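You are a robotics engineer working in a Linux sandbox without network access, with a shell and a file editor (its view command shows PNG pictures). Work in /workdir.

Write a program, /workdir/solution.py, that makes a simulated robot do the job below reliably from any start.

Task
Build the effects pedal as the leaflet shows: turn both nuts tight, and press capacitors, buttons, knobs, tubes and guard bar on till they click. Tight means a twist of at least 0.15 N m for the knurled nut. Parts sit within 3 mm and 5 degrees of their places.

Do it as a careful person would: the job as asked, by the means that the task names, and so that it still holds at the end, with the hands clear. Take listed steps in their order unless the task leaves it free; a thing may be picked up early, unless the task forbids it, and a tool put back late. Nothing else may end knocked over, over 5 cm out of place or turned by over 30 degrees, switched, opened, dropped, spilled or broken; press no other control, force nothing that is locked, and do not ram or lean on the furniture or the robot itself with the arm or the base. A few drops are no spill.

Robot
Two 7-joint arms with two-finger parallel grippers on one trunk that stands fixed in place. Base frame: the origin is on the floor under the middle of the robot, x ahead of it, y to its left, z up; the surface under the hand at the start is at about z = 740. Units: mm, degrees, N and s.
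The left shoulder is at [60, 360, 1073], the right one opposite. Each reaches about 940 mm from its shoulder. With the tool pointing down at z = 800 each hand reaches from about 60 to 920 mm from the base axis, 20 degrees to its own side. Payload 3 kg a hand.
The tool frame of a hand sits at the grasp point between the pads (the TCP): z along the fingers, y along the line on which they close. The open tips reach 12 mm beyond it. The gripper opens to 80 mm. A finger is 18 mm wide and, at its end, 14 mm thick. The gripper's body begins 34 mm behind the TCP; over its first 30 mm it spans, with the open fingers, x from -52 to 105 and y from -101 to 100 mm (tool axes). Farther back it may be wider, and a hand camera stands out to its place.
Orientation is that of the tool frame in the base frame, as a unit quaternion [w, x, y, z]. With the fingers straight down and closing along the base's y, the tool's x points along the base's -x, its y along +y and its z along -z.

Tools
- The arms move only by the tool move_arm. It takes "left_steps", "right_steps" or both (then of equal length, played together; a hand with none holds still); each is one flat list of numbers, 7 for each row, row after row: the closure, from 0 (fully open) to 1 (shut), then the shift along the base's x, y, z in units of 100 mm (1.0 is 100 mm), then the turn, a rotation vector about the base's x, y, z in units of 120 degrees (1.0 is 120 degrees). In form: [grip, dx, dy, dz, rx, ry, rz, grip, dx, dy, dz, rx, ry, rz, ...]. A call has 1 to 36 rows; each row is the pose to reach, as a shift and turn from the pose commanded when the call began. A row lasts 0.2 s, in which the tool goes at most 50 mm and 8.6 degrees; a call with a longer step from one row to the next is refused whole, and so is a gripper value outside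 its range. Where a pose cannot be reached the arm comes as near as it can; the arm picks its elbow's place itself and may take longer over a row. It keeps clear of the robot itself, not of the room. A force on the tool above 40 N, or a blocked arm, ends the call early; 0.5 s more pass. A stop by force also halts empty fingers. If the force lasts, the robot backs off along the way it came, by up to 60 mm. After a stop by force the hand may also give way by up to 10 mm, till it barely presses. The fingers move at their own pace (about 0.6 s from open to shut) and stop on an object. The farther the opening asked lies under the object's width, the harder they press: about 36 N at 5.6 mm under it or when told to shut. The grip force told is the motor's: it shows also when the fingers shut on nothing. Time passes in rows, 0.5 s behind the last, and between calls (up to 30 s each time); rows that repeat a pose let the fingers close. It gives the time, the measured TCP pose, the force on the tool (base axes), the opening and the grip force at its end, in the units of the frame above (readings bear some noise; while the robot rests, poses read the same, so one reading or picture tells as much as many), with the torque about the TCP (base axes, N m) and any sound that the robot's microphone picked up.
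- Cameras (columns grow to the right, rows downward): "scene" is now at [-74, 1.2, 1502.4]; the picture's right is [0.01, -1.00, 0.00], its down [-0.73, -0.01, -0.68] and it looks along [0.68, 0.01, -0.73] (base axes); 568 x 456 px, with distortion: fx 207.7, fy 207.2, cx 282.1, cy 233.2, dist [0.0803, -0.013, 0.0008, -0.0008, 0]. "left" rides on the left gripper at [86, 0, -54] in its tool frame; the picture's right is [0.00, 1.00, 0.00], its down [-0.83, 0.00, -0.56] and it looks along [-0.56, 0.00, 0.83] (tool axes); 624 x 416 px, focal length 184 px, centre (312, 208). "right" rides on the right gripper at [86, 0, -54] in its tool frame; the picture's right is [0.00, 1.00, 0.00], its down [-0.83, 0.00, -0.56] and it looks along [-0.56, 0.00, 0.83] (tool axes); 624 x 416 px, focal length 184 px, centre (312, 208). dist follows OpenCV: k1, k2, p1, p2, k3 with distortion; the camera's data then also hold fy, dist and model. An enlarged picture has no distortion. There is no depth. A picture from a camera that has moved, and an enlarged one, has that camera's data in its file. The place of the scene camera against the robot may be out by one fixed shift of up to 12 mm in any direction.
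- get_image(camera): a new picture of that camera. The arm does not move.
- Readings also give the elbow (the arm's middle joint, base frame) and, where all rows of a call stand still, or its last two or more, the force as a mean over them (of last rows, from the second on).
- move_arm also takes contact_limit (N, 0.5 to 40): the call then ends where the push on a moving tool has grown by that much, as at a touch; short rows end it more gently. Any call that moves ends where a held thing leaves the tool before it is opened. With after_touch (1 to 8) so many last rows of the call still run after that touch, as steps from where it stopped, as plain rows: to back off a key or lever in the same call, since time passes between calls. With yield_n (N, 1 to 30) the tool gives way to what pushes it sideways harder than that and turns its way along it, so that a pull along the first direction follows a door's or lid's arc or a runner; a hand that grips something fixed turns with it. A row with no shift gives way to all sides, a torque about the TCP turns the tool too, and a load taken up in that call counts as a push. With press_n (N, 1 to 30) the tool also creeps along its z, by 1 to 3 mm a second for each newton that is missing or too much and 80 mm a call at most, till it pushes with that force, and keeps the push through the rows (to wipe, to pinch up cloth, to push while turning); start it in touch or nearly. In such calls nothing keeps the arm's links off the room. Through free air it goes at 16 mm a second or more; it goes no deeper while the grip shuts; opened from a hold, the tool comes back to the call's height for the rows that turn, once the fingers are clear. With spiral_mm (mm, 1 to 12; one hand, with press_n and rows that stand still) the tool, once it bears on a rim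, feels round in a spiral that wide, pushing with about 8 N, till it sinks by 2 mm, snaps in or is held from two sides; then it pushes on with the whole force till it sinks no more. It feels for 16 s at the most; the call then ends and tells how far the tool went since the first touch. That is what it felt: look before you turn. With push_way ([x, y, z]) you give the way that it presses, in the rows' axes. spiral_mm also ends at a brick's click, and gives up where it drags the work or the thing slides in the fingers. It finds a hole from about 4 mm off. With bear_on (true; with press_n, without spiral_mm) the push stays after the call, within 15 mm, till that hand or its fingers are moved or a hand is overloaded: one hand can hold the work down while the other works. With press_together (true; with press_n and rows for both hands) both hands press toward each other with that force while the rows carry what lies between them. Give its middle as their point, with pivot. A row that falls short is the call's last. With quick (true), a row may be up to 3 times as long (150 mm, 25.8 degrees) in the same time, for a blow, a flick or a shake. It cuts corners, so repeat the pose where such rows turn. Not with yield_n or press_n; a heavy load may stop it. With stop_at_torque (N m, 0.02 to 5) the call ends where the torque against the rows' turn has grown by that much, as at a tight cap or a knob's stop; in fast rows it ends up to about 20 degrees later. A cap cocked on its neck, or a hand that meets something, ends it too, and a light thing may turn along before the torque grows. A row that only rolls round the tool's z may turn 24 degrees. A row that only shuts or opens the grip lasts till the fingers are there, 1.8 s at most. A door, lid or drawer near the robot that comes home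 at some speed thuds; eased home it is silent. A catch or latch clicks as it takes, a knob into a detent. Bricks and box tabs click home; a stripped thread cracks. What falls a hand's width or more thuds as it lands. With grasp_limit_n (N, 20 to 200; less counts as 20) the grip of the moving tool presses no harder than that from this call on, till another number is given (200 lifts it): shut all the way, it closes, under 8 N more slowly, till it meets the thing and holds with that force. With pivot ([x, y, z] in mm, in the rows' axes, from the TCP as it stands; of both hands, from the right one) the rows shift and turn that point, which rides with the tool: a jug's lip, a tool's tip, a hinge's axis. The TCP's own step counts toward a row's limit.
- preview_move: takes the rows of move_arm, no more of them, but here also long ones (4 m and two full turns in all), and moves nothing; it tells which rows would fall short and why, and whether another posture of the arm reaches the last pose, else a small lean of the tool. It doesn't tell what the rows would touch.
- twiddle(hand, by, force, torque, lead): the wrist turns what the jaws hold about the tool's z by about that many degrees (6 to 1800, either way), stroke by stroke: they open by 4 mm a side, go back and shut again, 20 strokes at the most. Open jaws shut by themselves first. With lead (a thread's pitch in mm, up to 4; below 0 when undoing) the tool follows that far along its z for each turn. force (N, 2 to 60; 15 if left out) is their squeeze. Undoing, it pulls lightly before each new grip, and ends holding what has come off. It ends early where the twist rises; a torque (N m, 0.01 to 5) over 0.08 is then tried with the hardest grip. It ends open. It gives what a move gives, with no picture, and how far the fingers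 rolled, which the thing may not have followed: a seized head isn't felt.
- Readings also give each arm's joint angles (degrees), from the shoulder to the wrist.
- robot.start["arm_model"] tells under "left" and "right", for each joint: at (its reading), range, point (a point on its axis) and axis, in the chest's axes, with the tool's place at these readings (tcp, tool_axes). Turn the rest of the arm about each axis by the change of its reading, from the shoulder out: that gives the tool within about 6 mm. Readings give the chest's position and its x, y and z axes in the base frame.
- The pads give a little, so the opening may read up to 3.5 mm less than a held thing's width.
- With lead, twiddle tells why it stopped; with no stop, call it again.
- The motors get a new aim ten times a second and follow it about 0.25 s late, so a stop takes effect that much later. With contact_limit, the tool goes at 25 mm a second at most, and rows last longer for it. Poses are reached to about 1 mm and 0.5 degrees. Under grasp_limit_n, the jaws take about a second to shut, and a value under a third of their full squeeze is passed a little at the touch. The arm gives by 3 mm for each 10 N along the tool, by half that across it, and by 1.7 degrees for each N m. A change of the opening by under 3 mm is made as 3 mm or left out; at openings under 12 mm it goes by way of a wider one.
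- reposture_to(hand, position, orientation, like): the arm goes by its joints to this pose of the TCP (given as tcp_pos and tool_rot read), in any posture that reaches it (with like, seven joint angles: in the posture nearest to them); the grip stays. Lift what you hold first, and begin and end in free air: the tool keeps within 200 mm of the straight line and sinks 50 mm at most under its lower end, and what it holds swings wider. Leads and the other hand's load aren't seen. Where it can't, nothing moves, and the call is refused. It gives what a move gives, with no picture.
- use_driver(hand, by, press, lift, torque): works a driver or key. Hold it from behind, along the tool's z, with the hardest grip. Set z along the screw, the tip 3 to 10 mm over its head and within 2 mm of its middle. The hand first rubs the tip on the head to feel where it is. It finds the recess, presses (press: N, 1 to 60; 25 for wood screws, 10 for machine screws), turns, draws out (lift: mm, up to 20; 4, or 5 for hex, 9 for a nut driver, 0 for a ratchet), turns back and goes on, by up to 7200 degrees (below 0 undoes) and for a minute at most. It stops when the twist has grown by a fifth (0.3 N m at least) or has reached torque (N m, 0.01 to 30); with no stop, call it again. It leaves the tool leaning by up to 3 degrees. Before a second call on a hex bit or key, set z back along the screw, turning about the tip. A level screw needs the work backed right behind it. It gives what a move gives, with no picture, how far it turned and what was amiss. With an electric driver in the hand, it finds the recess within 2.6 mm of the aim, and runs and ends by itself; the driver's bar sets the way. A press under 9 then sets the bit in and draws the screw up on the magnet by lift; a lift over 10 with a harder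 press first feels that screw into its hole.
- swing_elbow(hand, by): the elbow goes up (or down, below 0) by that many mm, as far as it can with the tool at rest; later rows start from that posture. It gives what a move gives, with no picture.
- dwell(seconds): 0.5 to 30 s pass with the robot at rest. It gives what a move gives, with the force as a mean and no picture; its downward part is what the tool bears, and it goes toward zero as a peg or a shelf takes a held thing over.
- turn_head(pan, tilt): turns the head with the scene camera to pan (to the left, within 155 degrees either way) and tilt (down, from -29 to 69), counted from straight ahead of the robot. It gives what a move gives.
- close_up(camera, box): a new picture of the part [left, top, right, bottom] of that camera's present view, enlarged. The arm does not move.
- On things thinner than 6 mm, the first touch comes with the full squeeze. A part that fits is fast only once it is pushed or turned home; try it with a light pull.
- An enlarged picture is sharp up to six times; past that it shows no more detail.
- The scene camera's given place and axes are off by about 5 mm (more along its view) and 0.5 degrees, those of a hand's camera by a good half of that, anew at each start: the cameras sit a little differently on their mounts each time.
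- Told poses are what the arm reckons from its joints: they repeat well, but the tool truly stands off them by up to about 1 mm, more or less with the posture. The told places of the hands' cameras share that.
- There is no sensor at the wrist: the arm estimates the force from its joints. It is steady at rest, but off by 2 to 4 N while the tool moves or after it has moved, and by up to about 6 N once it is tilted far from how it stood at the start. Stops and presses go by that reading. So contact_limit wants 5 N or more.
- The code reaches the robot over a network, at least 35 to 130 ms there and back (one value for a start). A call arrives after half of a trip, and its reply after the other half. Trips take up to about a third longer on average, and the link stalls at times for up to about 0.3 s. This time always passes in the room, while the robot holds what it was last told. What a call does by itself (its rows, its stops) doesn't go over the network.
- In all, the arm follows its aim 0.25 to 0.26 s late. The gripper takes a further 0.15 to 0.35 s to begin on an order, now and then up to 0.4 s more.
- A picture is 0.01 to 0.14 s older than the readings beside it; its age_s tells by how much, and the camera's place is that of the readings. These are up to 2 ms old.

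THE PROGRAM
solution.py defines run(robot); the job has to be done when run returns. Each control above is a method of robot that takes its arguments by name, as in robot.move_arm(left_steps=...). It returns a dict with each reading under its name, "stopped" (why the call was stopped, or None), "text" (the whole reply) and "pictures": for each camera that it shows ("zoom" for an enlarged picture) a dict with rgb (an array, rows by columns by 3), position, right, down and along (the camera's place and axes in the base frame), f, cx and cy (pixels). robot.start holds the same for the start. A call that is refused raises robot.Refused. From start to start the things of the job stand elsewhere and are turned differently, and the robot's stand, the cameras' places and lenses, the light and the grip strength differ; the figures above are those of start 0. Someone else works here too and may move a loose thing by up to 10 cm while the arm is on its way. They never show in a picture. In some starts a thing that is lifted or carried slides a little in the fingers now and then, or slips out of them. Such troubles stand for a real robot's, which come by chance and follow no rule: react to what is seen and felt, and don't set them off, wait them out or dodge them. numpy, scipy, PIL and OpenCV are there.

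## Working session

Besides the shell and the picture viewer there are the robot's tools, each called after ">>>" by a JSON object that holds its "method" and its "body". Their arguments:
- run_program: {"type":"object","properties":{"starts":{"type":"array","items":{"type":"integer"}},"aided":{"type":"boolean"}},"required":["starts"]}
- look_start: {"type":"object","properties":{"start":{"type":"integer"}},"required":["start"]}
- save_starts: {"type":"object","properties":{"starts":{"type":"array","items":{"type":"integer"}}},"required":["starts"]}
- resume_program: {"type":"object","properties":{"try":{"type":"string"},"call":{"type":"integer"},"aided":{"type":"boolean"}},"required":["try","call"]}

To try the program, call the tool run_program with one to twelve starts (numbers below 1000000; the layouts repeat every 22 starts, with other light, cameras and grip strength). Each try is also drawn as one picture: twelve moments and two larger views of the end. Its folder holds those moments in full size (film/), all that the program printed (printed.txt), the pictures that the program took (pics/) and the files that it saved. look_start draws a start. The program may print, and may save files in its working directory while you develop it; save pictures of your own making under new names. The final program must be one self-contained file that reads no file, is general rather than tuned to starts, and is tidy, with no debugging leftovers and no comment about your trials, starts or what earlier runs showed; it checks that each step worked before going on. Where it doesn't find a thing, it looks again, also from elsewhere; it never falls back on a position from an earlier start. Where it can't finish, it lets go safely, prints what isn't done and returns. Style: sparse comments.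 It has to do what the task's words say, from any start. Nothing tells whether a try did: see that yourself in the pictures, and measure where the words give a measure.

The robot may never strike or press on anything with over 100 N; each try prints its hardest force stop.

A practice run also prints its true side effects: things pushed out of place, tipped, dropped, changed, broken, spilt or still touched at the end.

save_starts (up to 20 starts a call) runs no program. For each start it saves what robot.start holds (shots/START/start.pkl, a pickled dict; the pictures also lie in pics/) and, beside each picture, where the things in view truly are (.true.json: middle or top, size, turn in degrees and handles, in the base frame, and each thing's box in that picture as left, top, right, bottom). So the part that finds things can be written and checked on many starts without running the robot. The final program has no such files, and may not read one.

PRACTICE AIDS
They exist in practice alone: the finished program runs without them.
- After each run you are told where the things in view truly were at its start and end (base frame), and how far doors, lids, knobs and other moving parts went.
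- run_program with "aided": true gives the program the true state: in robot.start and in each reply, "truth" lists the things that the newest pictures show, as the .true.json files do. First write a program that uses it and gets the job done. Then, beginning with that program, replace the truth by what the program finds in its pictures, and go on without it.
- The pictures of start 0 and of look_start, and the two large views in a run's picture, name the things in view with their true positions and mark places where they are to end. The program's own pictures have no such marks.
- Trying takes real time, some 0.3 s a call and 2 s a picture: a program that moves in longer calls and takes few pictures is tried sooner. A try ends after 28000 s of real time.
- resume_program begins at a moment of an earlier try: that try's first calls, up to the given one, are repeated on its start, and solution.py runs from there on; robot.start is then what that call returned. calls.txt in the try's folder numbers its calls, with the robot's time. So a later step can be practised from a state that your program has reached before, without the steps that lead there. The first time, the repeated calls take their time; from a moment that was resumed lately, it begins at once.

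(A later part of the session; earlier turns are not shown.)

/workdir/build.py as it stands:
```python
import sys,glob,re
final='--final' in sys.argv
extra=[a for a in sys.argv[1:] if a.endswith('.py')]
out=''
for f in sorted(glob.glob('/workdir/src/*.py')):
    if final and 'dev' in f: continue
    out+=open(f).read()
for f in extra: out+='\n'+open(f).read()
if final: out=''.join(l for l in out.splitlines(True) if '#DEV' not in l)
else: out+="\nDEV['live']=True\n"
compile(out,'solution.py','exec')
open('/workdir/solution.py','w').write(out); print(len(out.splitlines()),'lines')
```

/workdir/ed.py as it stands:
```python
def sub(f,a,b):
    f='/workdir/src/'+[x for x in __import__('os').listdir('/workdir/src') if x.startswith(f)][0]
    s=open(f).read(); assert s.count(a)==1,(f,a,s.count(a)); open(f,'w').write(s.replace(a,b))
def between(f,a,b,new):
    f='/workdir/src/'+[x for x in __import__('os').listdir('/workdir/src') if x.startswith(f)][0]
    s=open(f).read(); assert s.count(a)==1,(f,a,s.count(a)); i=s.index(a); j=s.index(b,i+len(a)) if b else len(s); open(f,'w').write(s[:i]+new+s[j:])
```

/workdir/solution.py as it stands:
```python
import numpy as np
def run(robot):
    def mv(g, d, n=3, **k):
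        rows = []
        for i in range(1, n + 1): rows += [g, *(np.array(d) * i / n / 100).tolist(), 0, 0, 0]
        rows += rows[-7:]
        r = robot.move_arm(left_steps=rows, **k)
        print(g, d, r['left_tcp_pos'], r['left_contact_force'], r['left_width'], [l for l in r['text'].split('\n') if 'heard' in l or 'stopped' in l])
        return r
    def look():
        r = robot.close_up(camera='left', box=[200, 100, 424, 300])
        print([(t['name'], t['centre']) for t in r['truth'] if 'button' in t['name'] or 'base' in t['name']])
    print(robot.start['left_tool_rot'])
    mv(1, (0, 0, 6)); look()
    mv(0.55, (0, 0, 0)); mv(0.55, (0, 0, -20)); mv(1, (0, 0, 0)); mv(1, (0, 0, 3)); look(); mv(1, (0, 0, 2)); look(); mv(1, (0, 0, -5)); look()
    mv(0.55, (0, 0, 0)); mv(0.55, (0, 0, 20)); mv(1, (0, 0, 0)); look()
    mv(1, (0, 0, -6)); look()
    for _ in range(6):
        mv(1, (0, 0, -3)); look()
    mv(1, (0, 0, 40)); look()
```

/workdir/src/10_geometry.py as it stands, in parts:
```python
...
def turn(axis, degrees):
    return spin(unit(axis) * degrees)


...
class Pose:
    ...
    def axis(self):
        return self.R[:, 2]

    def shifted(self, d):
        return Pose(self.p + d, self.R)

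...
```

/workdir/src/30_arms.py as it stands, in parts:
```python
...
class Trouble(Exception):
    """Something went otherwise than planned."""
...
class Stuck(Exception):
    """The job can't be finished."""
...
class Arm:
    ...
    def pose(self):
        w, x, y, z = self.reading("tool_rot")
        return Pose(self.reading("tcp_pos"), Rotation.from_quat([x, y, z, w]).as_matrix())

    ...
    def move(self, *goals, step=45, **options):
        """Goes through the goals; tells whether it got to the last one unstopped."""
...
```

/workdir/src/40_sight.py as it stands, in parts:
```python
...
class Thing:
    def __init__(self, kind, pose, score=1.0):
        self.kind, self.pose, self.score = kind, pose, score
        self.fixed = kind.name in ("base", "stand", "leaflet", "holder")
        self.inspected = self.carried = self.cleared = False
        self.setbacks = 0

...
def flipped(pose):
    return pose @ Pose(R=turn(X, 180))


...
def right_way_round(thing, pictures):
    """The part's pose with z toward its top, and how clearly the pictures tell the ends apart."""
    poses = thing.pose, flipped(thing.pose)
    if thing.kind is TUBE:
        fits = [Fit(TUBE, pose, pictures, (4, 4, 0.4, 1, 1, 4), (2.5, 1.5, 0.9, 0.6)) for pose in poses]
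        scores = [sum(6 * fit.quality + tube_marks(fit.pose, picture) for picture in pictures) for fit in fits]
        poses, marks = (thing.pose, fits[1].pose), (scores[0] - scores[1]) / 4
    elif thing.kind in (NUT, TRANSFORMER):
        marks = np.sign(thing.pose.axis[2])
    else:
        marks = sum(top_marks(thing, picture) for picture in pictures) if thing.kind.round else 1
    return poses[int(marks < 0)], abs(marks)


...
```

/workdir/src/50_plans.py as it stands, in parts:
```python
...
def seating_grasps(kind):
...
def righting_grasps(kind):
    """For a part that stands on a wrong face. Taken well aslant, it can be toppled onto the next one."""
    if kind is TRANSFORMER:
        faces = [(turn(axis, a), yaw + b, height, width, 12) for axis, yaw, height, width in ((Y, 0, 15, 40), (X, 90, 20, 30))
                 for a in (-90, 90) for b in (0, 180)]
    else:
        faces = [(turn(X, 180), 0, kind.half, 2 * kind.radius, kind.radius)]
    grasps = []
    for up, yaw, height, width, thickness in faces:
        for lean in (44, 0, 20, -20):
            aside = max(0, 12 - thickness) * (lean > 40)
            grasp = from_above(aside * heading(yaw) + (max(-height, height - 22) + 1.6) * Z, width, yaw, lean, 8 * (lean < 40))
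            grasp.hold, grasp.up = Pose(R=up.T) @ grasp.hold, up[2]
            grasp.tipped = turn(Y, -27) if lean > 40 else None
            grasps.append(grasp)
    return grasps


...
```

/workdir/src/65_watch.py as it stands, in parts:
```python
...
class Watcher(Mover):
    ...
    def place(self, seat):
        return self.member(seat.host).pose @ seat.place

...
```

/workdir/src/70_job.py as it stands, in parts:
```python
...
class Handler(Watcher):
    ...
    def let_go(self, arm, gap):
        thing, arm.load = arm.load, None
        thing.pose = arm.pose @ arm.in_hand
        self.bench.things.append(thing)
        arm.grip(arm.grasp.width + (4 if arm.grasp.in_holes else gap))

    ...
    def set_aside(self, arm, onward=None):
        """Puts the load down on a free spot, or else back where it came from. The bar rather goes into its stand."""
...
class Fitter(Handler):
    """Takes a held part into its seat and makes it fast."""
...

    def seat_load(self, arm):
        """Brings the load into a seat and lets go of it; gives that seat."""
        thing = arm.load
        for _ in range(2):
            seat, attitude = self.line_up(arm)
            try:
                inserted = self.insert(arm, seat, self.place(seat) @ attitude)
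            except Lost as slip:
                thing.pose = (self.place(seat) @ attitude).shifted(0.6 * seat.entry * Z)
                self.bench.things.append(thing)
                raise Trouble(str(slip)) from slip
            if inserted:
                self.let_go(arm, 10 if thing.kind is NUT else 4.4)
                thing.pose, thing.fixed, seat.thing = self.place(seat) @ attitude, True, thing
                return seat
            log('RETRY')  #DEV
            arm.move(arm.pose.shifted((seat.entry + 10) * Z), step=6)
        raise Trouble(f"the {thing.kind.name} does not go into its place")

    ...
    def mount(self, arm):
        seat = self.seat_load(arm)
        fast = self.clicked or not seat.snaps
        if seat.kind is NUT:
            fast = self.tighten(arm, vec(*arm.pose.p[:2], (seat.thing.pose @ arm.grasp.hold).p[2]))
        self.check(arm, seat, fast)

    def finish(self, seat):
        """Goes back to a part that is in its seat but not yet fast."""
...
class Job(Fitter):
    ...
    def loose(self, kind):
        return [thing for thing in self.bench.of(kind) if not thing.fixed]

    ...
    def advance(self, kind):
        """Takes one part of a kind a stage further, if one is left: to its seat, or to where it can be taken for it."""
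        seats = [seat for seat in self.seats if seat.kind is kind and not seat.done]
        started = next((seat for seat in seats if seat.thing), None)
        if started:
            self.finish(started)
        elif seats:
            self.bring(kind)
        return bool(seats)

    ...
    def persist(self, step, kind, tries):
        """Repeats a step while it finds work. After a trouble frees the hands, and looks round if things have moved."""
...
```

```bash
cd /workdir; cat src/60_moves.py; grep -an "CARRY\|TROUBLE\|PLAN\|DONE\|^lower\|thud\|RETRY" runs/029_start10/log.txt | sed -n 1,75p | cut -c1-140
```

```text
# ---------------------------------------------------------------- getting about

TABLE = 740


class Mover:
    """Takes the hands through free air."""

    def __init__(self, robot):
        self.rig = Rig(robot)
        self.arms = self.rig.arms
        self.bench = Bench(vec(600, 0, TABLE + TRAY))

    def leeway(self, arm, tool):
        """By how much the hand and its load would be clear of the bench and the other hand."""
        bench, other = self.bench, self.rig.other(arm)
        opening = arm.width if arm.load else arm.opening
        P = tool @ np.vstack([BODY, finger_points(round(opening))])
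        least = room(bench, tool, opening, [arm.load])
        if arm.load:
            load = tool @ arm.in_hand @ arm.load.kind.points
            least = min(least, bench.over_floor(load).min(), bench.clearance(load, [arm.load]).min())
            P = np.vstack([P, load])
        if norm(other.pose.p - tool.p) < 420:
            P = other.pose.inv @ P
            least = min(least, *(solid.distance(P).min() - 10 for solid in hand_solids(other.width) + wrist_solids()))
        return least

    def routes(self, arm, goal):
        start, level = arm.pose, self.bench.level
        yield [goal]
        for back in (0, 70, 150):
            for height in (0, 120, 170, 240):
                top = max(start.p[2], goal.p[2], level + height)
                a, b = (Pose((*pose.p[:2], top), pose.R) for pose in (start, goal))
                yield [a, b, goal] if not back else [a, a.shifted(-back * X), b.shifted(-back * X), b, goal]
                if back:
                    yield [a, arm.between(a, b, [0.5])[0].shifted(back * (X if a.p[0] + b.p[0] < 800 else -X)), b, goal]

    def route(self, arm, goal):
        enough = min(14, self.leeway(arm, arm.pose) - 0.5, self.leeway(arm, goal) - 0.5)
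        best = -np.inf, None
        for stops in self.routes(arm, goal):
            least, path = np.inf, arm.path(stops, 14)
            for pose in path:
                ends = min(norm(pose.p - arm.pose.p), norm(pose.p - goal.p))
                least = min(least, self.leeway(arm, pose) - max(enough, min(ends / 5, 14)),
                            (arm.slack(pose) + 5) / 5, (520 - arm.slack(pose)) / 5)
                if least <= best[0]:
                    break
            best = max(best, (least, stops), key=lambda option: option[0])
            if least >= 0:
                break
        if best[0] < 0: log('tight route', best[0], enough)  #DEV
        return best[1]

    def reached(self, arm, goal):
        if arm.move(*self.route(arm, goal), step=32 if arm.load else 45):
            return True
        if "force" in (self.rig.state["stopped"] or ""):
            raise Lost(f"the {arm.name} hand met something on its way")
        return norm(arm.pose.p - goal.p) < 30 and arm.move(goal, step=20)

    def free_fingers(self, arm):
        """Lifts an empty hand, its fingers still, till they have room to open or shut."""
        opening, arm.opening = arm.opening, arm.width
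        poses = [arm.pose.shifted(height * rise(arm.pose)) for height in range(0, 100, 15)]
        pose = next((pose for pose in poses if finger_room(self.bench, pose) > 3), poses[0])
        if pose is not poses[0]:
            arm.move(pose, step=15)
        arm.opening = opening

    def travel(self, arm, goal):
        if not arm.load and abs(arm.opening - arm.width) > 3:
            self.free_fingers(arm)
        if self.reached(arm, goal):
            return
        if abs(arm.wound) > 150:
            arm.move(arm.pose @ Pose(R=turn(Z, 25 * np.sign(arm.wound))))
        if arm.twisted:
            self.park(arm)
        if self.reached(arm, goal):
            return
        arm.failures.append(goal)
        raise Trouble(f"the {arm.name} arm did not get to its place")

    def park(self, arm):
        if not arm.parked:
            goal = Pose((550, arm.side * 560, self.bench.level + 220), downward(0))
            arm.move(*self.route(arm, goal))
            if arm.twisted and norm(arm.pose.p - goal.p) < 150:
                arm.untwist()
                arm.move(goal)
            arm.parked = norm(arm.pose.p - goal.p) < 50

    def go(self, arm, goal):
        self.park(self.rig.other(arm))
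        self.travel(arm, goal)

    def vantage(self, points, distance, sides=None, own=(), arms=None):
        """An arm and a pose from which its camera sees the points well; from one of some sides, if they are given."""
        centre, options = points.mean(0), []
        for arm in arms or self.arms:
            for side in range(0, 360, 20):
                off = min((abs(wrap(side - wanted)) for wanted in sides), default=0) if sides else 0
                for slope, scale in grid((42, 55, 70), (1, 1.25, 1.6)):
                    eye = centre + scale * distance * turn(heading(side - 90), slope) @ heading(side)
                    for lean in (0, 15):
                        R = turn(heading(side + 90), lean) @ downward(side + 180)
                        tool = Pose(eye - R @ EYE, R)
                        cost = (arm.strain(tool) + off / 12 + 4 * (scale - 1) + abs(slope - (45 if sides else 58)) / 14
                                + 1.5 * arm.parked + norm(tool.p - arm.pose.p) / 400 + lean / 15)
                        options.append((cost, arm, tool, eye))
        best = np.inf, None, None
        for cost, arm, tool, eye in sorted(options, key=lambda option: option[0]):
            if cost >= best[0]:
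                break
            if not arm.load and finger_room(self.bench, tool) > 12:
                cost += 12 * self.bench.screened(points, eye, own) + 2 * arm.dread(tool)
                best = min(best, (cost, arm, tool), key=lambda option: option[0])
        if not best[1]:
            raise Trouble("no place to look from")
        return best[1:]

    def view(self, points, distance, margin, sides=None, own=(), arms=None):
        arm, tool = self.vantage(points, distance, sides, own, arms)
        arm.opening = 80
        self.go(arm, tool)
        return arm.look(points, margin)
22:CARRY cream knob ('left', 3.8, 29.0, 24) to [639.5  20.7 757.8]
45:PLAN circuit board [605.9 186.1 750.4] ('left', 2.2, 80) t 95.8
68:lower circuit board [ 0.8 -0.1 -0.1] False aim [0. 0.]
73:DONE circuit board TRUE d [-0.3  0.7 19.1] tilt 0 yaw -90.0 t 127.6
77:PLAN transformer [756.7 224.4 761. ] ('left', 4.3, 40) t 131.9
100:lower transformer [ 0.1 -1.   0. ] False aim [0. 0.]
105:DONE transformer TRUE d [-0.2 -0.3 -0.8] tilt 0 yaw -90.0 t 159.1
109:PLAN capacitor [658.8  89.9 756.2] None t 161.6
110:CARRY capacitor ('left', 1.7, np.float64(30.0), 0) to [609.5 -99.3 756.3]
133:PLAN capacitor [610.4 -99.8 756.3] ('right', 0.7, np.float64(24.0)) t 193.4
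171:lower capacitor [-0.2 -1.1  4.7] False aim [-0.6 -1. ]
177:lower capacitor [-0.  -0.3  4.7] False aim [-0.8 -0.8]
183:lower capacitor [-0.8 -0.6  4.5] False aim [-1.  -0.8]
189:lower capacitor [-0.9 -1.6  4.5] False aim [-1.  -1.4]
195:lower capacitor [-1.  -1.2  4.7] False aim [-1.4 -1. ]
201:lower capacitor [-0.  -2.   4.5] False aim [-0.2 -1.8]
207:lower capacitor [ 0.2 -0.8  4.6] False aim [ 0.4 -1. ]
213:lower capacitor [-0.7 -0.8  4.7] False aim [-1.6 -0.6]
219:lower capacitor [ 0.4 -0.5  4.6] False aim [-0.8  0. ]
225:lower capacitor [ 0.4 -0.8  4.8] False aim [-0.8  0. ]
231:lower capacitor [-0.4 -0.7  4.6] False aim [-0.8  0. ]
237:lower capacitor [-0.  -0.9  4.6] False aim [-0.8  0. ]
243:lower capacitor [ 0.2 -0.6  4.6] False aim [-0.8  0. ]
249:lower capacitor [-0.6  0.5  4.6] False aim [-0.8  0. ]
255:lower capacitor [-1.2 -0.3  4.5] False aim [-1.6 -0.6]
261:lower capacitor [-1.6 -1.6  4.5] False aim [-1.6 -1. ]
267:lower capacitor [-0.8 -1.1  4.4] False aim [-1.8 -0.8]
273:lower capacitor [-1.1 -0.2  4.7] False aim [-1.8 -0.8]
279:lower capacitor [-1.5 -0.9  4.5] False aim [-1.8 -0.8]
285:lower capacitor [-0.1 -2.3  4.4] False aim [-0.6 -2. ]
291:lower capacitor [ 1.2 -2.2  4.7] False aim [ 0.6 -1.6]
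297:lower capacitor [ 1.5 -1.8  4.7] False aim [ 0.6 -1.6]
303:lower capacitor [ 1.6 -2.   4.7] False aim [ 0.6 -1.6]
309:lower capacitor [ 1.  -1.8  4.7] False aim [ 0.6 -1.6]
315:lower capacitor [-0.8 -2.8  1.1] False aim [-0.8 -2. ]
329:DONE capacitor TRUE d [-0.8 -1.1 -0.4] tilt 0 yaw -108.0 t 385.0
334:PLAN capacitor [892.  -90.4 756.1] None t 393.4
335:CARRY capacitor None to None
339:CARRY guard bar ('right', 3.2, 22, 42) to [ 774.5 -159.3  766.9]
359:PLAN capacitor [892.  -90.6 756.1] None t 424.9
360:CARRY capacitor ('right', 12.9, np.float64(34.320508075697674), 34) to [609.5 -99.3 756.3]
384:PLAN capacitor [611.4 -99.8 756. ] ('right', 15.0, np.float64(24.0)) t 460.3
423:PLAN capacitor [611.  -98.9 759.3] ('left', 4.4, 24) t 514.9
446:lower capacitor [ 1.2 -1.3  0.7] False aim [ 0.6 -1. ]
460:DONE capacitor TRUE d [ 0.5 -1.3 -1.1] tilt 0 yaw -63.0 t 545.0
464:PLAN cover [821.1 341.2 749.4] ('left', 6.1, 34) t 547.9
487:lower cover [-0.6 -0.8 11. ] False aim [0. 0.]
493:lower cover [ 0.1  0.3 11.6] False aim [0.2 0.2]
499:lower cover [ 0.4 -0.7  9.7] False aim [ 0.8 -0.4]
505:lower cover [-0.6 -0.3  3.8] False aim [-1.   0.6]
511:lower cover [ 1.3 -0.2  3.9] False aim [1.  0.6]
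517:lower cover [1.1 0.6 0.6] False aim [0.2 1.2]
522:DONE cover TRUE d [-1.2 -0.8 22.3] tilt 0 yaw -90.0 t 614.2
526:PLAN nut [729.8 -54.  754.3] ('right', 1.6, 34) t 620.4
550:lower nut [0.2 0.5 5.9] False aim [0.2 0.6]
628:DONE nut TRUE d [ 0.3 -1.1  0.2] tilt 0 yaw 141.0 t 854.8
632:PLAN nut [567.2  51.8 754.2] ('left', 1.9, 34) t 857.2
656:lower nut [ 0.6 -1.1  6.4] False aim [ 0.4 -0.6]
742:DONE nut TRUE d [ 0.4 -0.6  0. ] tilt 0 yaw 10.0 t 1101.5
746:PLAN button [623.1  71.9 756.7] ('left', 0.3, 33.0) t 1103.8
770:lower button [ 1.  -1.3  0.3] False aim [ 0.4 -0.6]
775:NOT DONE button TRUE d [ 0.4 -1.1  0.3] tilt 0 yaw 151.0 t 1130.3
791:DONE button TRUE d [ 0.3 -1.3 -1.9] tilt 0 yaw 151.0 t 1142.2
795:PLAN button [628.3 -41.  756.7] ('left', 0.1, 33.0) t 1145.0
818:lower button [ 0.1 -1.5 -0.1] False aim [ 0.2 -0.6]
828:DONE button TRUE d [-0.6 -1.  -1.8] tilt 0 yaw 34.0 t 1173.2
832:PLAN cream knob [640.6  21.  757.8] ('left', 0.5, 29.0) t 1177.2
855:lower cream knob [ 0.6 -0.5  1. ] False aim [ 0.6 -0.4]
865:DONE cream knob TRUE d [-0.6 -0.5 -0.9] tilt 0 yaw -96.0 t 1209.5
870:PLAN yellow knob [ 809.5 -101.5  757.7] ('right', 4.6, 29.0) t 1217.0
893:lower yellow knob [ 0.3  0.5 10.8] False aim [0.6 0.4]
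899:lower yellow knob [ 1.4  0.6 10.7] False aim [1.  0.2]
905:lower yellow knob [ 0.7 -0.5 10.8] False aim [ 0.4 -0.4]
911:lower yellow knob [ 1.2  1.7 10.6] False aim [0.4 1.6]
917:lower yellow knob [ 0.3  1.5 10.8] False aim [-0.4  1. ]
```

```bash
cd /workdir; cp -r src src_bak_030; cat > /tmp/e.py <<'E'
from ed import *
sub('40', "self.inspected = self.carried = self.cleared = False", "self.inspected = self.carried = self.cleared = self.felt = False")
sub('40', "        marks = np.sign(thing.pose.axis[2])\n", "        marks = 1 if thing.felt else np.sign(thing.pose.axis[2])\n")
sub('50', "            grasp.tipped = turn(Y, -27) if lean > 40 else None", "            grasp.tipped = turn(Y, -31 if kind is NUT else -27) if lean > 40 else None")
sub('70', '''            if inserted:
                self.let_go(arm, 10 if''', '''            if inserted and thing.kind is NUT and (arm.pose @ arm.in_hand).p[2] < self.place(seat).p[2] + 3:
                self.take_back_nut(arm)
            if inserted:
                self.let_go(arm, 10 if''')
sub('70', '''    def seat_load(self, arm):''', '''    def take_back_nut(self, arm):
        """A nut that slides down its stem and meets no thread is upside down, which pictures don't tell."""
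        nut = arm.load
        arm.move(arm.pose.shifted(HOVER * Z), step=6)
        self.set_aside(arm)
        nut.pose, nut.felt = flipped(nut.pose), True
        raise Trouble("the nut was upside down")

    def seat_load(self, arm):''')
sub('70', "(seat.thing.pose @ arm.grasp.hold).p[2]))", "(seat.thing.pose @ seating_grasps(NUT)[0].hold).p[2]))")
sub('70', '''        if started:
            self.finish(started)''', '''        if started and started.tries > 3:
            raise Stuck(f"the {kind.name} does not become fast")
        if started:
            self.finish(started)''')
E
PYTHONPATH=/workdir python /tmp/e.py; cat > dev/x_flip.py <<'E'
def work(self):
    self.persist(self.set_up, None, 3)
    self.persist(lambda: self.advance(COVER), COVER, 4)
    nut = max(self.loose(NUT), key=lambda t: t.score)
    for other in self.loose(NUT):
        if other is not nut: other.setbacks = 20
    nut.pose, nut.felt = flipped(nut.pose), True
    self.persist(lambda: not any(s.done for s in self.seats if s.kind is NUT) and self.advance(NUT), NUT, 9)
Job.work = work
def tighten(self, arm, p):
    log('WOULD TIGHTEN', arm.pose.p - p)
    return True
Fitter.tighten = tighten
E
python build.py dev/x_flip.py
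```

```text
2609 lines
```

>>> {"method": "run_program", "body": {"starts": [52,44,47,48,51,45], "aided": true}}

```text
start 52: the program ran to its end; ended at 393 s after 230 calls; force stops 0; side effects: none; picture: runs/031_start52/film.png
truly, at the start (base frame, mm): circuit board middle [461.0, 322.0, 775.0], turned 150.0 degrees; transformer middle [539.0, 162.0, 761.0], turned 90.0 degrees; pedal cover middle [640.0, 285.0, 772.0], turned -90.0 degrees; blue capacitor middle [404.0, -278.0, 750.0], turned 175.0 degrees; blue capacitor middle [518.0, 101.0, 756.0], turned 105.0 degrees; knurled nut middle [431.0, -192.0, 754.0], turned 155.0 degrees; knurled nut middle [500.0, -78.0, 754.0], turned -112.0 degrees; foot button middle [482.0, -210.0, 756.0], turned 123.0 degrees; foot button middle [728.0, -75.0, 756.0], turned -35.0 degrees; cream knob middle [745.0, -233.0, 757.0], turned 112.0 degrees; yellow knob middle [607.0, -149.0, 757.0], turned -173.0 degrees; teal knob middle [431.0, 65.0, 757.0], turned 102.0 degrees; amplifier tube middle [638.0, -108.0, 759.0], turned 60.0 degrees; amplifier tube middle [489.0, 59.0, 759.0], turned -124.0 degrees; guard bar middle [690.0, -190.0, 783.0], turned -90.0 degrees; pedal base middle [605.0, 40.0, 783.0], turned -90.0 degrees
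truly, at the end (base frame, mm): circuit board middle [461.0, 321.0, 775.0], turned 150.0 degrees; transformer middle [539.0, 162.0, 761.0], turned 90.0 degrees; pedal cover middle [606.0, 39.0, 778.0], turned -90.0 degrees; blue capacitor middle [404.0, -278.0, 750.0], turned 175.0 degrees; blue capacitor middle [518.0, 101.0, 756.0], turned 105.0 degrees; knurled nut middle [431.0, -192.0, 754.0], turned 155.0 degrees; knurled nut middle [569.0, 92.0, 808.0], turned -53.0 degrees; foot button middle [482.0, -210.0, 756.0], turned 122.0 degrees; foot button middle [728.0, -75.0, 756.0], turned -35.0 degrees; cream knob middle [745.0, -233.0, 757.0], turned 112.0 degrees; yellow knob middle [607.0, -149.0, 757.0], turned -173.0 degrees; teal knob middle [431.0, 65.0, 757.0], turned 102.0 degrees; amplifier tube middle [638.0, -108.0, 759.0], turned 60.0 degrees; amplifier tube middle [489.0, 59.0, 759.0], turned -124.0 degrees; guard bar middle [690.0, -190.0, 783.0], turned -90.0 degrees; teal t-shirt middle [879.0, 532.0, 783.0], its own corners (two of the hem, then the upper outer ends) [[971.0, 542.0, 743.0], [868.0, 517.0, 743.0], [962.0, 644.0, 755.0], [947.0, 473.0, 741.0]], the middle of its top edge [769.0, 564.0, 745.0], 12% lying open
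Not done: circuit board, transformer, capacitor, capacitor, nut, button, button, cream knob, yellow knob, teal knob, tube, tube, guard bar

start 44: the program ran to its end; ended at 327 s after 204 calls; force stops 1, the hardest at 40 N; side effects: none; picture: runs/031_start44/film.png
truly, at the start (base frame, mm): circuit board middle [557.0, 211.0, 777.0], turned 63.0 degrees; transformer middle [524.0, -37.0, 761.0], turned 139.0 degrees; pedal cover middle [690.0, 185.0, 772.0], turned -90.0 degrees; blue capacitor middle [772.0, -10.0, 756.0], turned 145.0 degrees; blue capacitor middle [723.0, 53.0, 756.0], turned 123.0 degrees; knurled nut middle [533.0, -301.0, 754.0], turned 96.0 degrees; knurled nut middle [477.0, -332.0, 754.0], turned -31.0 degrees; foot button middle [755.0, -173.0, 756.0], turned 64.0 degrees; foot button middle [672.0, -335.0, 756.0], turned 96.0 degrees; cream knob middle [481.0, -246.0, 757.0], turned -93.0 degrees; yellow knob middle [792.0, -274.0, 757.0], turned -60.0 degrees; teal knob middle [829.0, -319.0, 749.0], turned -103.0 degrees; amplifier tube middle [483.0, -104.0, 759.0], turned -49.0 degrees; amplifier tube middle [705.0, -274.0, 759.0], turned 110.0 degrees; guard bar middle [740.0, -290.0, 783.0], turned -90.0 degrees; pedal base middle [655.0, -60.0, 783.0], turned -90.0 degrees
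truly, at the end (base frame, mm): circuit board middle [557.0, 211.0, 777.0], turned 63.0 degrees; transformer middle [524.0, -37.0, 761.0], turned 139.0 degrees; pedal cover middle [655.0, -58.0, 778.0], turned -90.0 degrees; blue capacitor middle [772.0, -10.0, 756.0], turned 145.0 degrees; blue capacitor middle [723.0, 53.0, 756.0], turned 123.0 degrees; knurled nut middle [533.0, -301.0, 754.0], turned 96.0 degrees; knurled nut middle [618.0, -7.0, 808.0], turned -82.0 degrees; foot button middle [755.0, -173.0, 756.0], turned 64.0 degrees; foot button middle [672.0, -335.0, 756.0], turned 96.0 degrees; cream knob middle [481.0, -246.0, 757.0], turned -93.0 degrees; yellow knob middle [792.0, -274.0, 757.0], turned -60.0 degrees; teal knob middle [829.0, -319.0, 749.0], turned -103.0 degrees; amplifier tube middle [483.0, -104.0, 759.0], turned -49.0 degrees; amplifier tube middle [705.0, -274.0, 759.0], turned 110.0 degrees; guard bar middle [740.0, -290.0, 783.0], turned -90.0 degrees; blue plug middle [921.0, -547.0, 746.0], turned 90.0 degrees
Not done: circuit board, transformer, capacitor, capacitor, nut, nut, button, button, cream knob, yellow knob, teal knob, tube, tube, guard bar

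start 47: the program ran to its end; ended at 386 s after 229 calls; force stops 0; side effects: none; picture: runs/031_start47/film.png
truly, at the start (base frame, mm): circuit board middle [483.0, 278.0, 774.0], turned 28.0 degrees; transformer middle [527.0, -116.0, 761.0], turned -136.0 degrees; pedal cover middle [654.0, 310.0, 772.0], turned -80.0 degrees; blue capacitor middle [429.0, -64.0, 756.0], turned 17.0 degrees; blue capacitor middle [513.0, 5.0, 756.0], turned -18.0 degrees; knurled nut middle [472.0, -3.0, 754.0], turned 162.0 degrees; knurled nut middle [694.0, 11.0, 754.0], turned -173.0 degrees; foot button middle [453.0, -164.0, 756.0], turned -82.0 degrees; foot button middle [595.0, -123.0, 756.0], turned -28.0 degrees; cream knob middle [394.0, -182.0, 749.0], turned -93.0 degrees; yellow knob middle [424.0, -107.0, 757.0], turned -168.0 degrees; teal knob middle [730.0, -236.0, 757.0], turned -109.0 degrees; amplifier tube middle [405.0, -310.0, 750.0], turned -163.0 degrees; amplifier tube middle [741.0, -72.0, 759.0], turned 37.0 degrees; guard bar middle [690.0, -190.0, 783.0], turned -90.0 degrees; pedal base middle [605.0, 40.0, 783.0], turned -90.0 degrees
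truly, at the end (base frame, mm): circuit board middle [483.0, 278.0, 774.0], turned 28.0 degrees; transformer middle [527.0, -116.0, 761.0], turned -136.0 degrees; pedal cover middle [606.0, 41.0, 778.0], turned -90.0 degrees; blue capacitor middle [429.0, -64.0, 756.0], turned 17.0 degrees; blue capacitor middle [513.0, 5.0, 756.0], turned -18.0 degrees; knurled nut middle [490.0, -57.0, 754.0], turned -113.0 degrees; knurled nut middle [569.0, 93.0, 808.0], turned -68.0 degrees; foot button middle [453.0, -164.0, 756.0], turned -82.0 degrees; foot button middle [595.0, -123.0, 756.0], turned -28.0 degrees; cream knob middle [394.0, -182.0, 749.0], turned -93.0 degrees; yellow knob middle [424.0, -107.0, 757.0], turned -168.0 degrees; teal knob middle [730.0, -236.0, 757.0], turned -109.0 degrees; amplifier tube middle [405.0, -310.0, 750.0], turned -163.0 degrees; amplifier tube middle [741.0, -72.0, 759.0], turned 37.0 degrees; guard bar middle [690.0, -190.0, 783.0], turned -90.0 degrees; teal t-shirt middle [879.0, 532.0, 783.0], its own corners (two of the hem, then the upper outer ends) [[971.0, 542.0, 743.0], [868.0, 517.0, 743.0], [962.0, 644.0, 755.0], [947.0, 473.0, 741.0]], the middle of its top edge [769.0, 564.0, 745.0], 12% lying open
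Not done: circuit board, transformer, capacitor, capacitor, nut, button, button, cream knob, yellow knob, teal knob, tube, tube, guard bar

start 48: the program ran to its end; ended at 331 s after 204 calls; force stops 0; side effects: none; picture: runs/031_start48/film.png
truly, at the start (base frame, mm): circuit board middle [466.0, 191.0, 775.0], turned 130.0 degrees; transformer middle [681.0, -186.0, 761.0], turned 62.0 degrees; pedal cover middle [643.0, 223.0, 772.0], turned 26.0 degrees; blue capacitor middle [422.0, -326.0, 756.0], turned -51.0 degrees; blue capacitor middle [435.0, -182.0, 756.0], turned -94.0 degrees; knurled nut middle [731.0, -70.0, 754.0], turned -23.0 degrees; knurled nut middle [605.0, -236.0, 754.0], turned -30.0 degrees; foot button middle [511.0, -248.0, 756.0], turned -157.0 degrees; foot button middle [630.0, -313.0, 756.0], turned 33.0 degrees; cream knob middle [430.0, -265.0, 757.0], turned -33.0 degrees; yellow knob middle [520.0, -45.0, 757.0], turned 82.0 degrees; teal knob middle [528.0, -173.0, 757.0], turned 83.0 degrees; amplifier tube middle [422.0, -130.0, 759.0], turned 82.0 degrees; amplifier tube middle [486.0, -134.0, 759.0], turned 19.0 degrees; guard bar middle [690.0, -290.0, 783.0], turned -90.0 degrees; pedal base middle [605.0, -60.0, 783.0], turned -90.0 degrees
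truly, at the end (base frame, mm): circuit board middle [466.0, 191.0, 775.0], turned 130.0 degrees; transformer middle [681.0, -186.0, 761.0], turned 62.0 degrees; pedal cover middle [605.0, -61.0, 778.0], turned -90.0 degrees; blue capacitor middle [422.0, -326.0, 756.0], turned -51.0 degrees; blue capacitor middle [435.0, -182.0, 756.0], turned -94.0 degrees; knurled nut middle [731.0, -70.0, 754.0], turned -23.0 degrees; knurled nut middle [568.0, -112.0, 808.0], turned 6.0 degrees; foot button middle [511.0, -248.0, 756.0], turned -157.0 degrees; foot button middle [630.0, -313.0, 756.0], turned 33.0 degrees; cream knob middle [430.0, -265.0, 757.0], turned -33.0 degrees; yellow knob middle [520.0, -45.0, 757.0], turned 82.0 degrees; teal knob middle [528.0, -173.0, 757.0], turned 83.0 degrees; amplifier tube middle [422.0, -130.0, 759.0], turned 82.0 degrees; amplifier tube middle [486.0, -134.0, 759.0], turned 19.0 degrees; guard bar middle [690.0, -290.0, 783.0], turned -90.0 degrees; blue plug middle [871.0, -547.0, 746.0], turned 90.0 degrees
Not done: circuit board, transformer, capacitor, capacitor, nut, button, button, cream knob, yellow knob, teal knob, tube, tube, guard bar

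start 51: the program ran to its end; ended at 334 s after 207 calls; force stops 0; side effects: none; picture: runs/031_start51/film.png
truly, at the start (base frame, mm): circuit board middle [550.0, 235.0, 778.0], turned -90.0 degrees; transformer middle [593.0, -156.0, 761.0], turned 175.0 degrees; pedal cover middle [701.0, 272.0, 772.0], turned 138.0 degrees; blue capacitor middle [762.0, -76.0, 756.0], turned 156.0 degrees; blue capacitor middle [566.0, 75.0, 756.0], turned 6.0 degrees; knurled nut middle [475.0, -62.0, 754.0], turned 114.0 degrees; knurled nut middle [596.0, -203.0, 754.0], turned 37.0 degrees; foot button middle [488.0, 130.0, 756.0], turned -64.0 degrees; foot button middle [507.0, -142.0, 756.0], turned 54.0 degrees; cream knob middle [442.0, -185.0, 749.0], turned 79.0 degrees; yellow knob middle [445.0, -348.0, 749.0], turned -73.0 degrees; teal knob middle [518.0, -10.0, 757.0], turned 45.0 degrees; amplifier tube middle [668.0, -254.0, 759.0], turned -110.0 degrees; amplifier tube middle [799.0, -277.0, 759.0], turned -1.0 degrees; guard bar middle [740.0, -240.0, 783.0], turned -90.0 degrees; pedal base middle [655.0, -10.0, 783.0], turned -90.0 degrees
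truly, at the end (base frame, mm): circuit board middle [550.0, 235.0, 778.0], turned -90.0 degrees; transformer middle [593.0, -156.0, 761.0], turned 175.0 degrees; pedal cover middle [655.0, -11.0, 778.0], turned -90.0 degrees; blue capacitor middle [762.0, -76.0, 756.0], turned 156.0 degrees; blue capacitor middle [566.0, 75.0, 756.0], turned 6.0 degrees; knurled nut middle [475.0, -62.0, 754.0], turned 114.0 degrees; knurled nut middle [619.0, -62.0, 808.0], turned 52.0 degrees; foot button middle [488.0, 130.0, 756.0], turned -64.0 degrees; foot button middle [507.0, -142.0, 756.0], turned 54.0 degrees; cream knob middle [442.0, -185.0, 749.0], turned 79.0 degrees; yellow knob middle [445.0, -348.0, 749.0], turned -73.0 degrees; teal knob middle [518.0, -10.0, 757.0], turned 45.0 degrees; amplifier tube middle [668.0, -254.0, 759.0], turned -110.0 degrees; amplifier tube middle [799.0, -277.0, 759.0], turned -1.0 degrees; guard bar middle [740.0, -240.0, 783.0], turned -90.0 degrees; teal t-shirt middle [929.0, 482.0, 783.0], its own corners (two of the hem, then the upper outer ends) [[1021.0, 492.0, 743.0], [918.0, 467.0, 743.0], [1012.0, 594.0, 755.0], [997.0, 423.0, 741.0]], the middle of its top edge [819.0, 514.0, 745.0], 12% lying open
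Not done: circuit board, transformer, capacitor, capacitor, nut, button, button, cream knob, yellow knob, teal knob, tube, tube, guard bar

start 45: the program ran to its end; ended at 291 s after 183 calls; force stops 0; side effects: none; picture: runs/031_start45/film.png
truly, at the start (base frame, mm): circuit board middle [500.0, 285.0, 778.0], turned -90.0 degrees; transformer middle [507.0, 155.0, 761.0], turned 94.0 degrees; pedal cover middle [632.0, 333.0, 772.0], turned -7.0 degrees; blue capacitor middle [417.0, -181.0, 756.0], turned 68.0 degrees; blue capacitor middle [441.0, 296.0, 756.0], turned 77.0 degrees; knurled nut middle [477.0, -161.0, 754.0], turned 165.0 degrees; knurled nut middle [484.0, -70.0, 754.0], turned -158.0 degrees; foot button middle [398.0, -57.0, 751.0], turned -92.0 degrees; foot button middle [717.0, -59.0, 756.0], turned -133.0 degrees; cream knob middle [707.0, 85.0, 757.0], turned 130.0 degrees; yellow knob middle [627.0, -204.0, 757.0], turned -153.0 degrees; teal knob middle [627.0, -62.0, 757.0], turned -177.0 degrees; amplifier tube middle [511.0, 81.0, 759.0], turned -154.0 degrees; amplifier tube middle [741.0, -114.0, 759.0], turned 153.0 degrees; guard bar middle [690.0, -190.0, 783.0], turned -90.0 degrees; pedal base middle [605.0, 40.0, 783.0], turned -90.0 degrees
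truly, at the end (base frame, mm): circuit board middle [500.0, 285.0, 778.0], turned -90.0 degrees; transformer middle [507.0, 155.0, 761.0], turned 94.0 degrees; pedal cover middle [605.0, 41.0, 778.0], turned -90.0 degrees; blue capacitor middle [417.0, -181.0, 756.0], turned 68.0 degrees; blue capacitor middle [441.0, 296.0, 756.0], turned 77.0 degrees; knurled nut middle [569.0, 93.0, 808.0], turned 128.0 degrees; knurled nut middle [484.0, -70.0, 754.0], turned -158.0 degrees; foot button middle [398.0, -57.0, 751.0], turned -92.0 degrees; foot button middle [717.0, -59.0, 756.0], turned -133.0 degrees; cream knob middle [707.0, 85.0, 757.0], turned 130.0 degrees; yellow knob middle [627.0, -204.0, 757.0], turned -153.0 degrees; teal knob middle [627.0, -62.0, 757.0], turned -177.0 degrees; amplifier tube middle [511.0, 81.0, 759.0], turned -154.0 degrees; amplifier tube middle [741.0, -114.0, 759.0], turned 153.0 degrees; guard bar middle [690.0, -190.0, 783.0], turned -90.0 degrees; teal t-shirt middle [879.0, 532.0, 783.0], its own corners (two of the hem, then the upper outer ends) [[971.0, 542.0, 743.0], [868.0, 517.0, 743.0], [962.0, 644.0, 755.0], [947.0, 473.0, 741.0]], the middle of its top edge [769.0, 564.0, 745.0], 12% lying open
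Not done: circuit board, transformer, capacitor, capacitor, nut, button, button, cream knob, yellow knob, teal knob, tube, tube, guard bar
```

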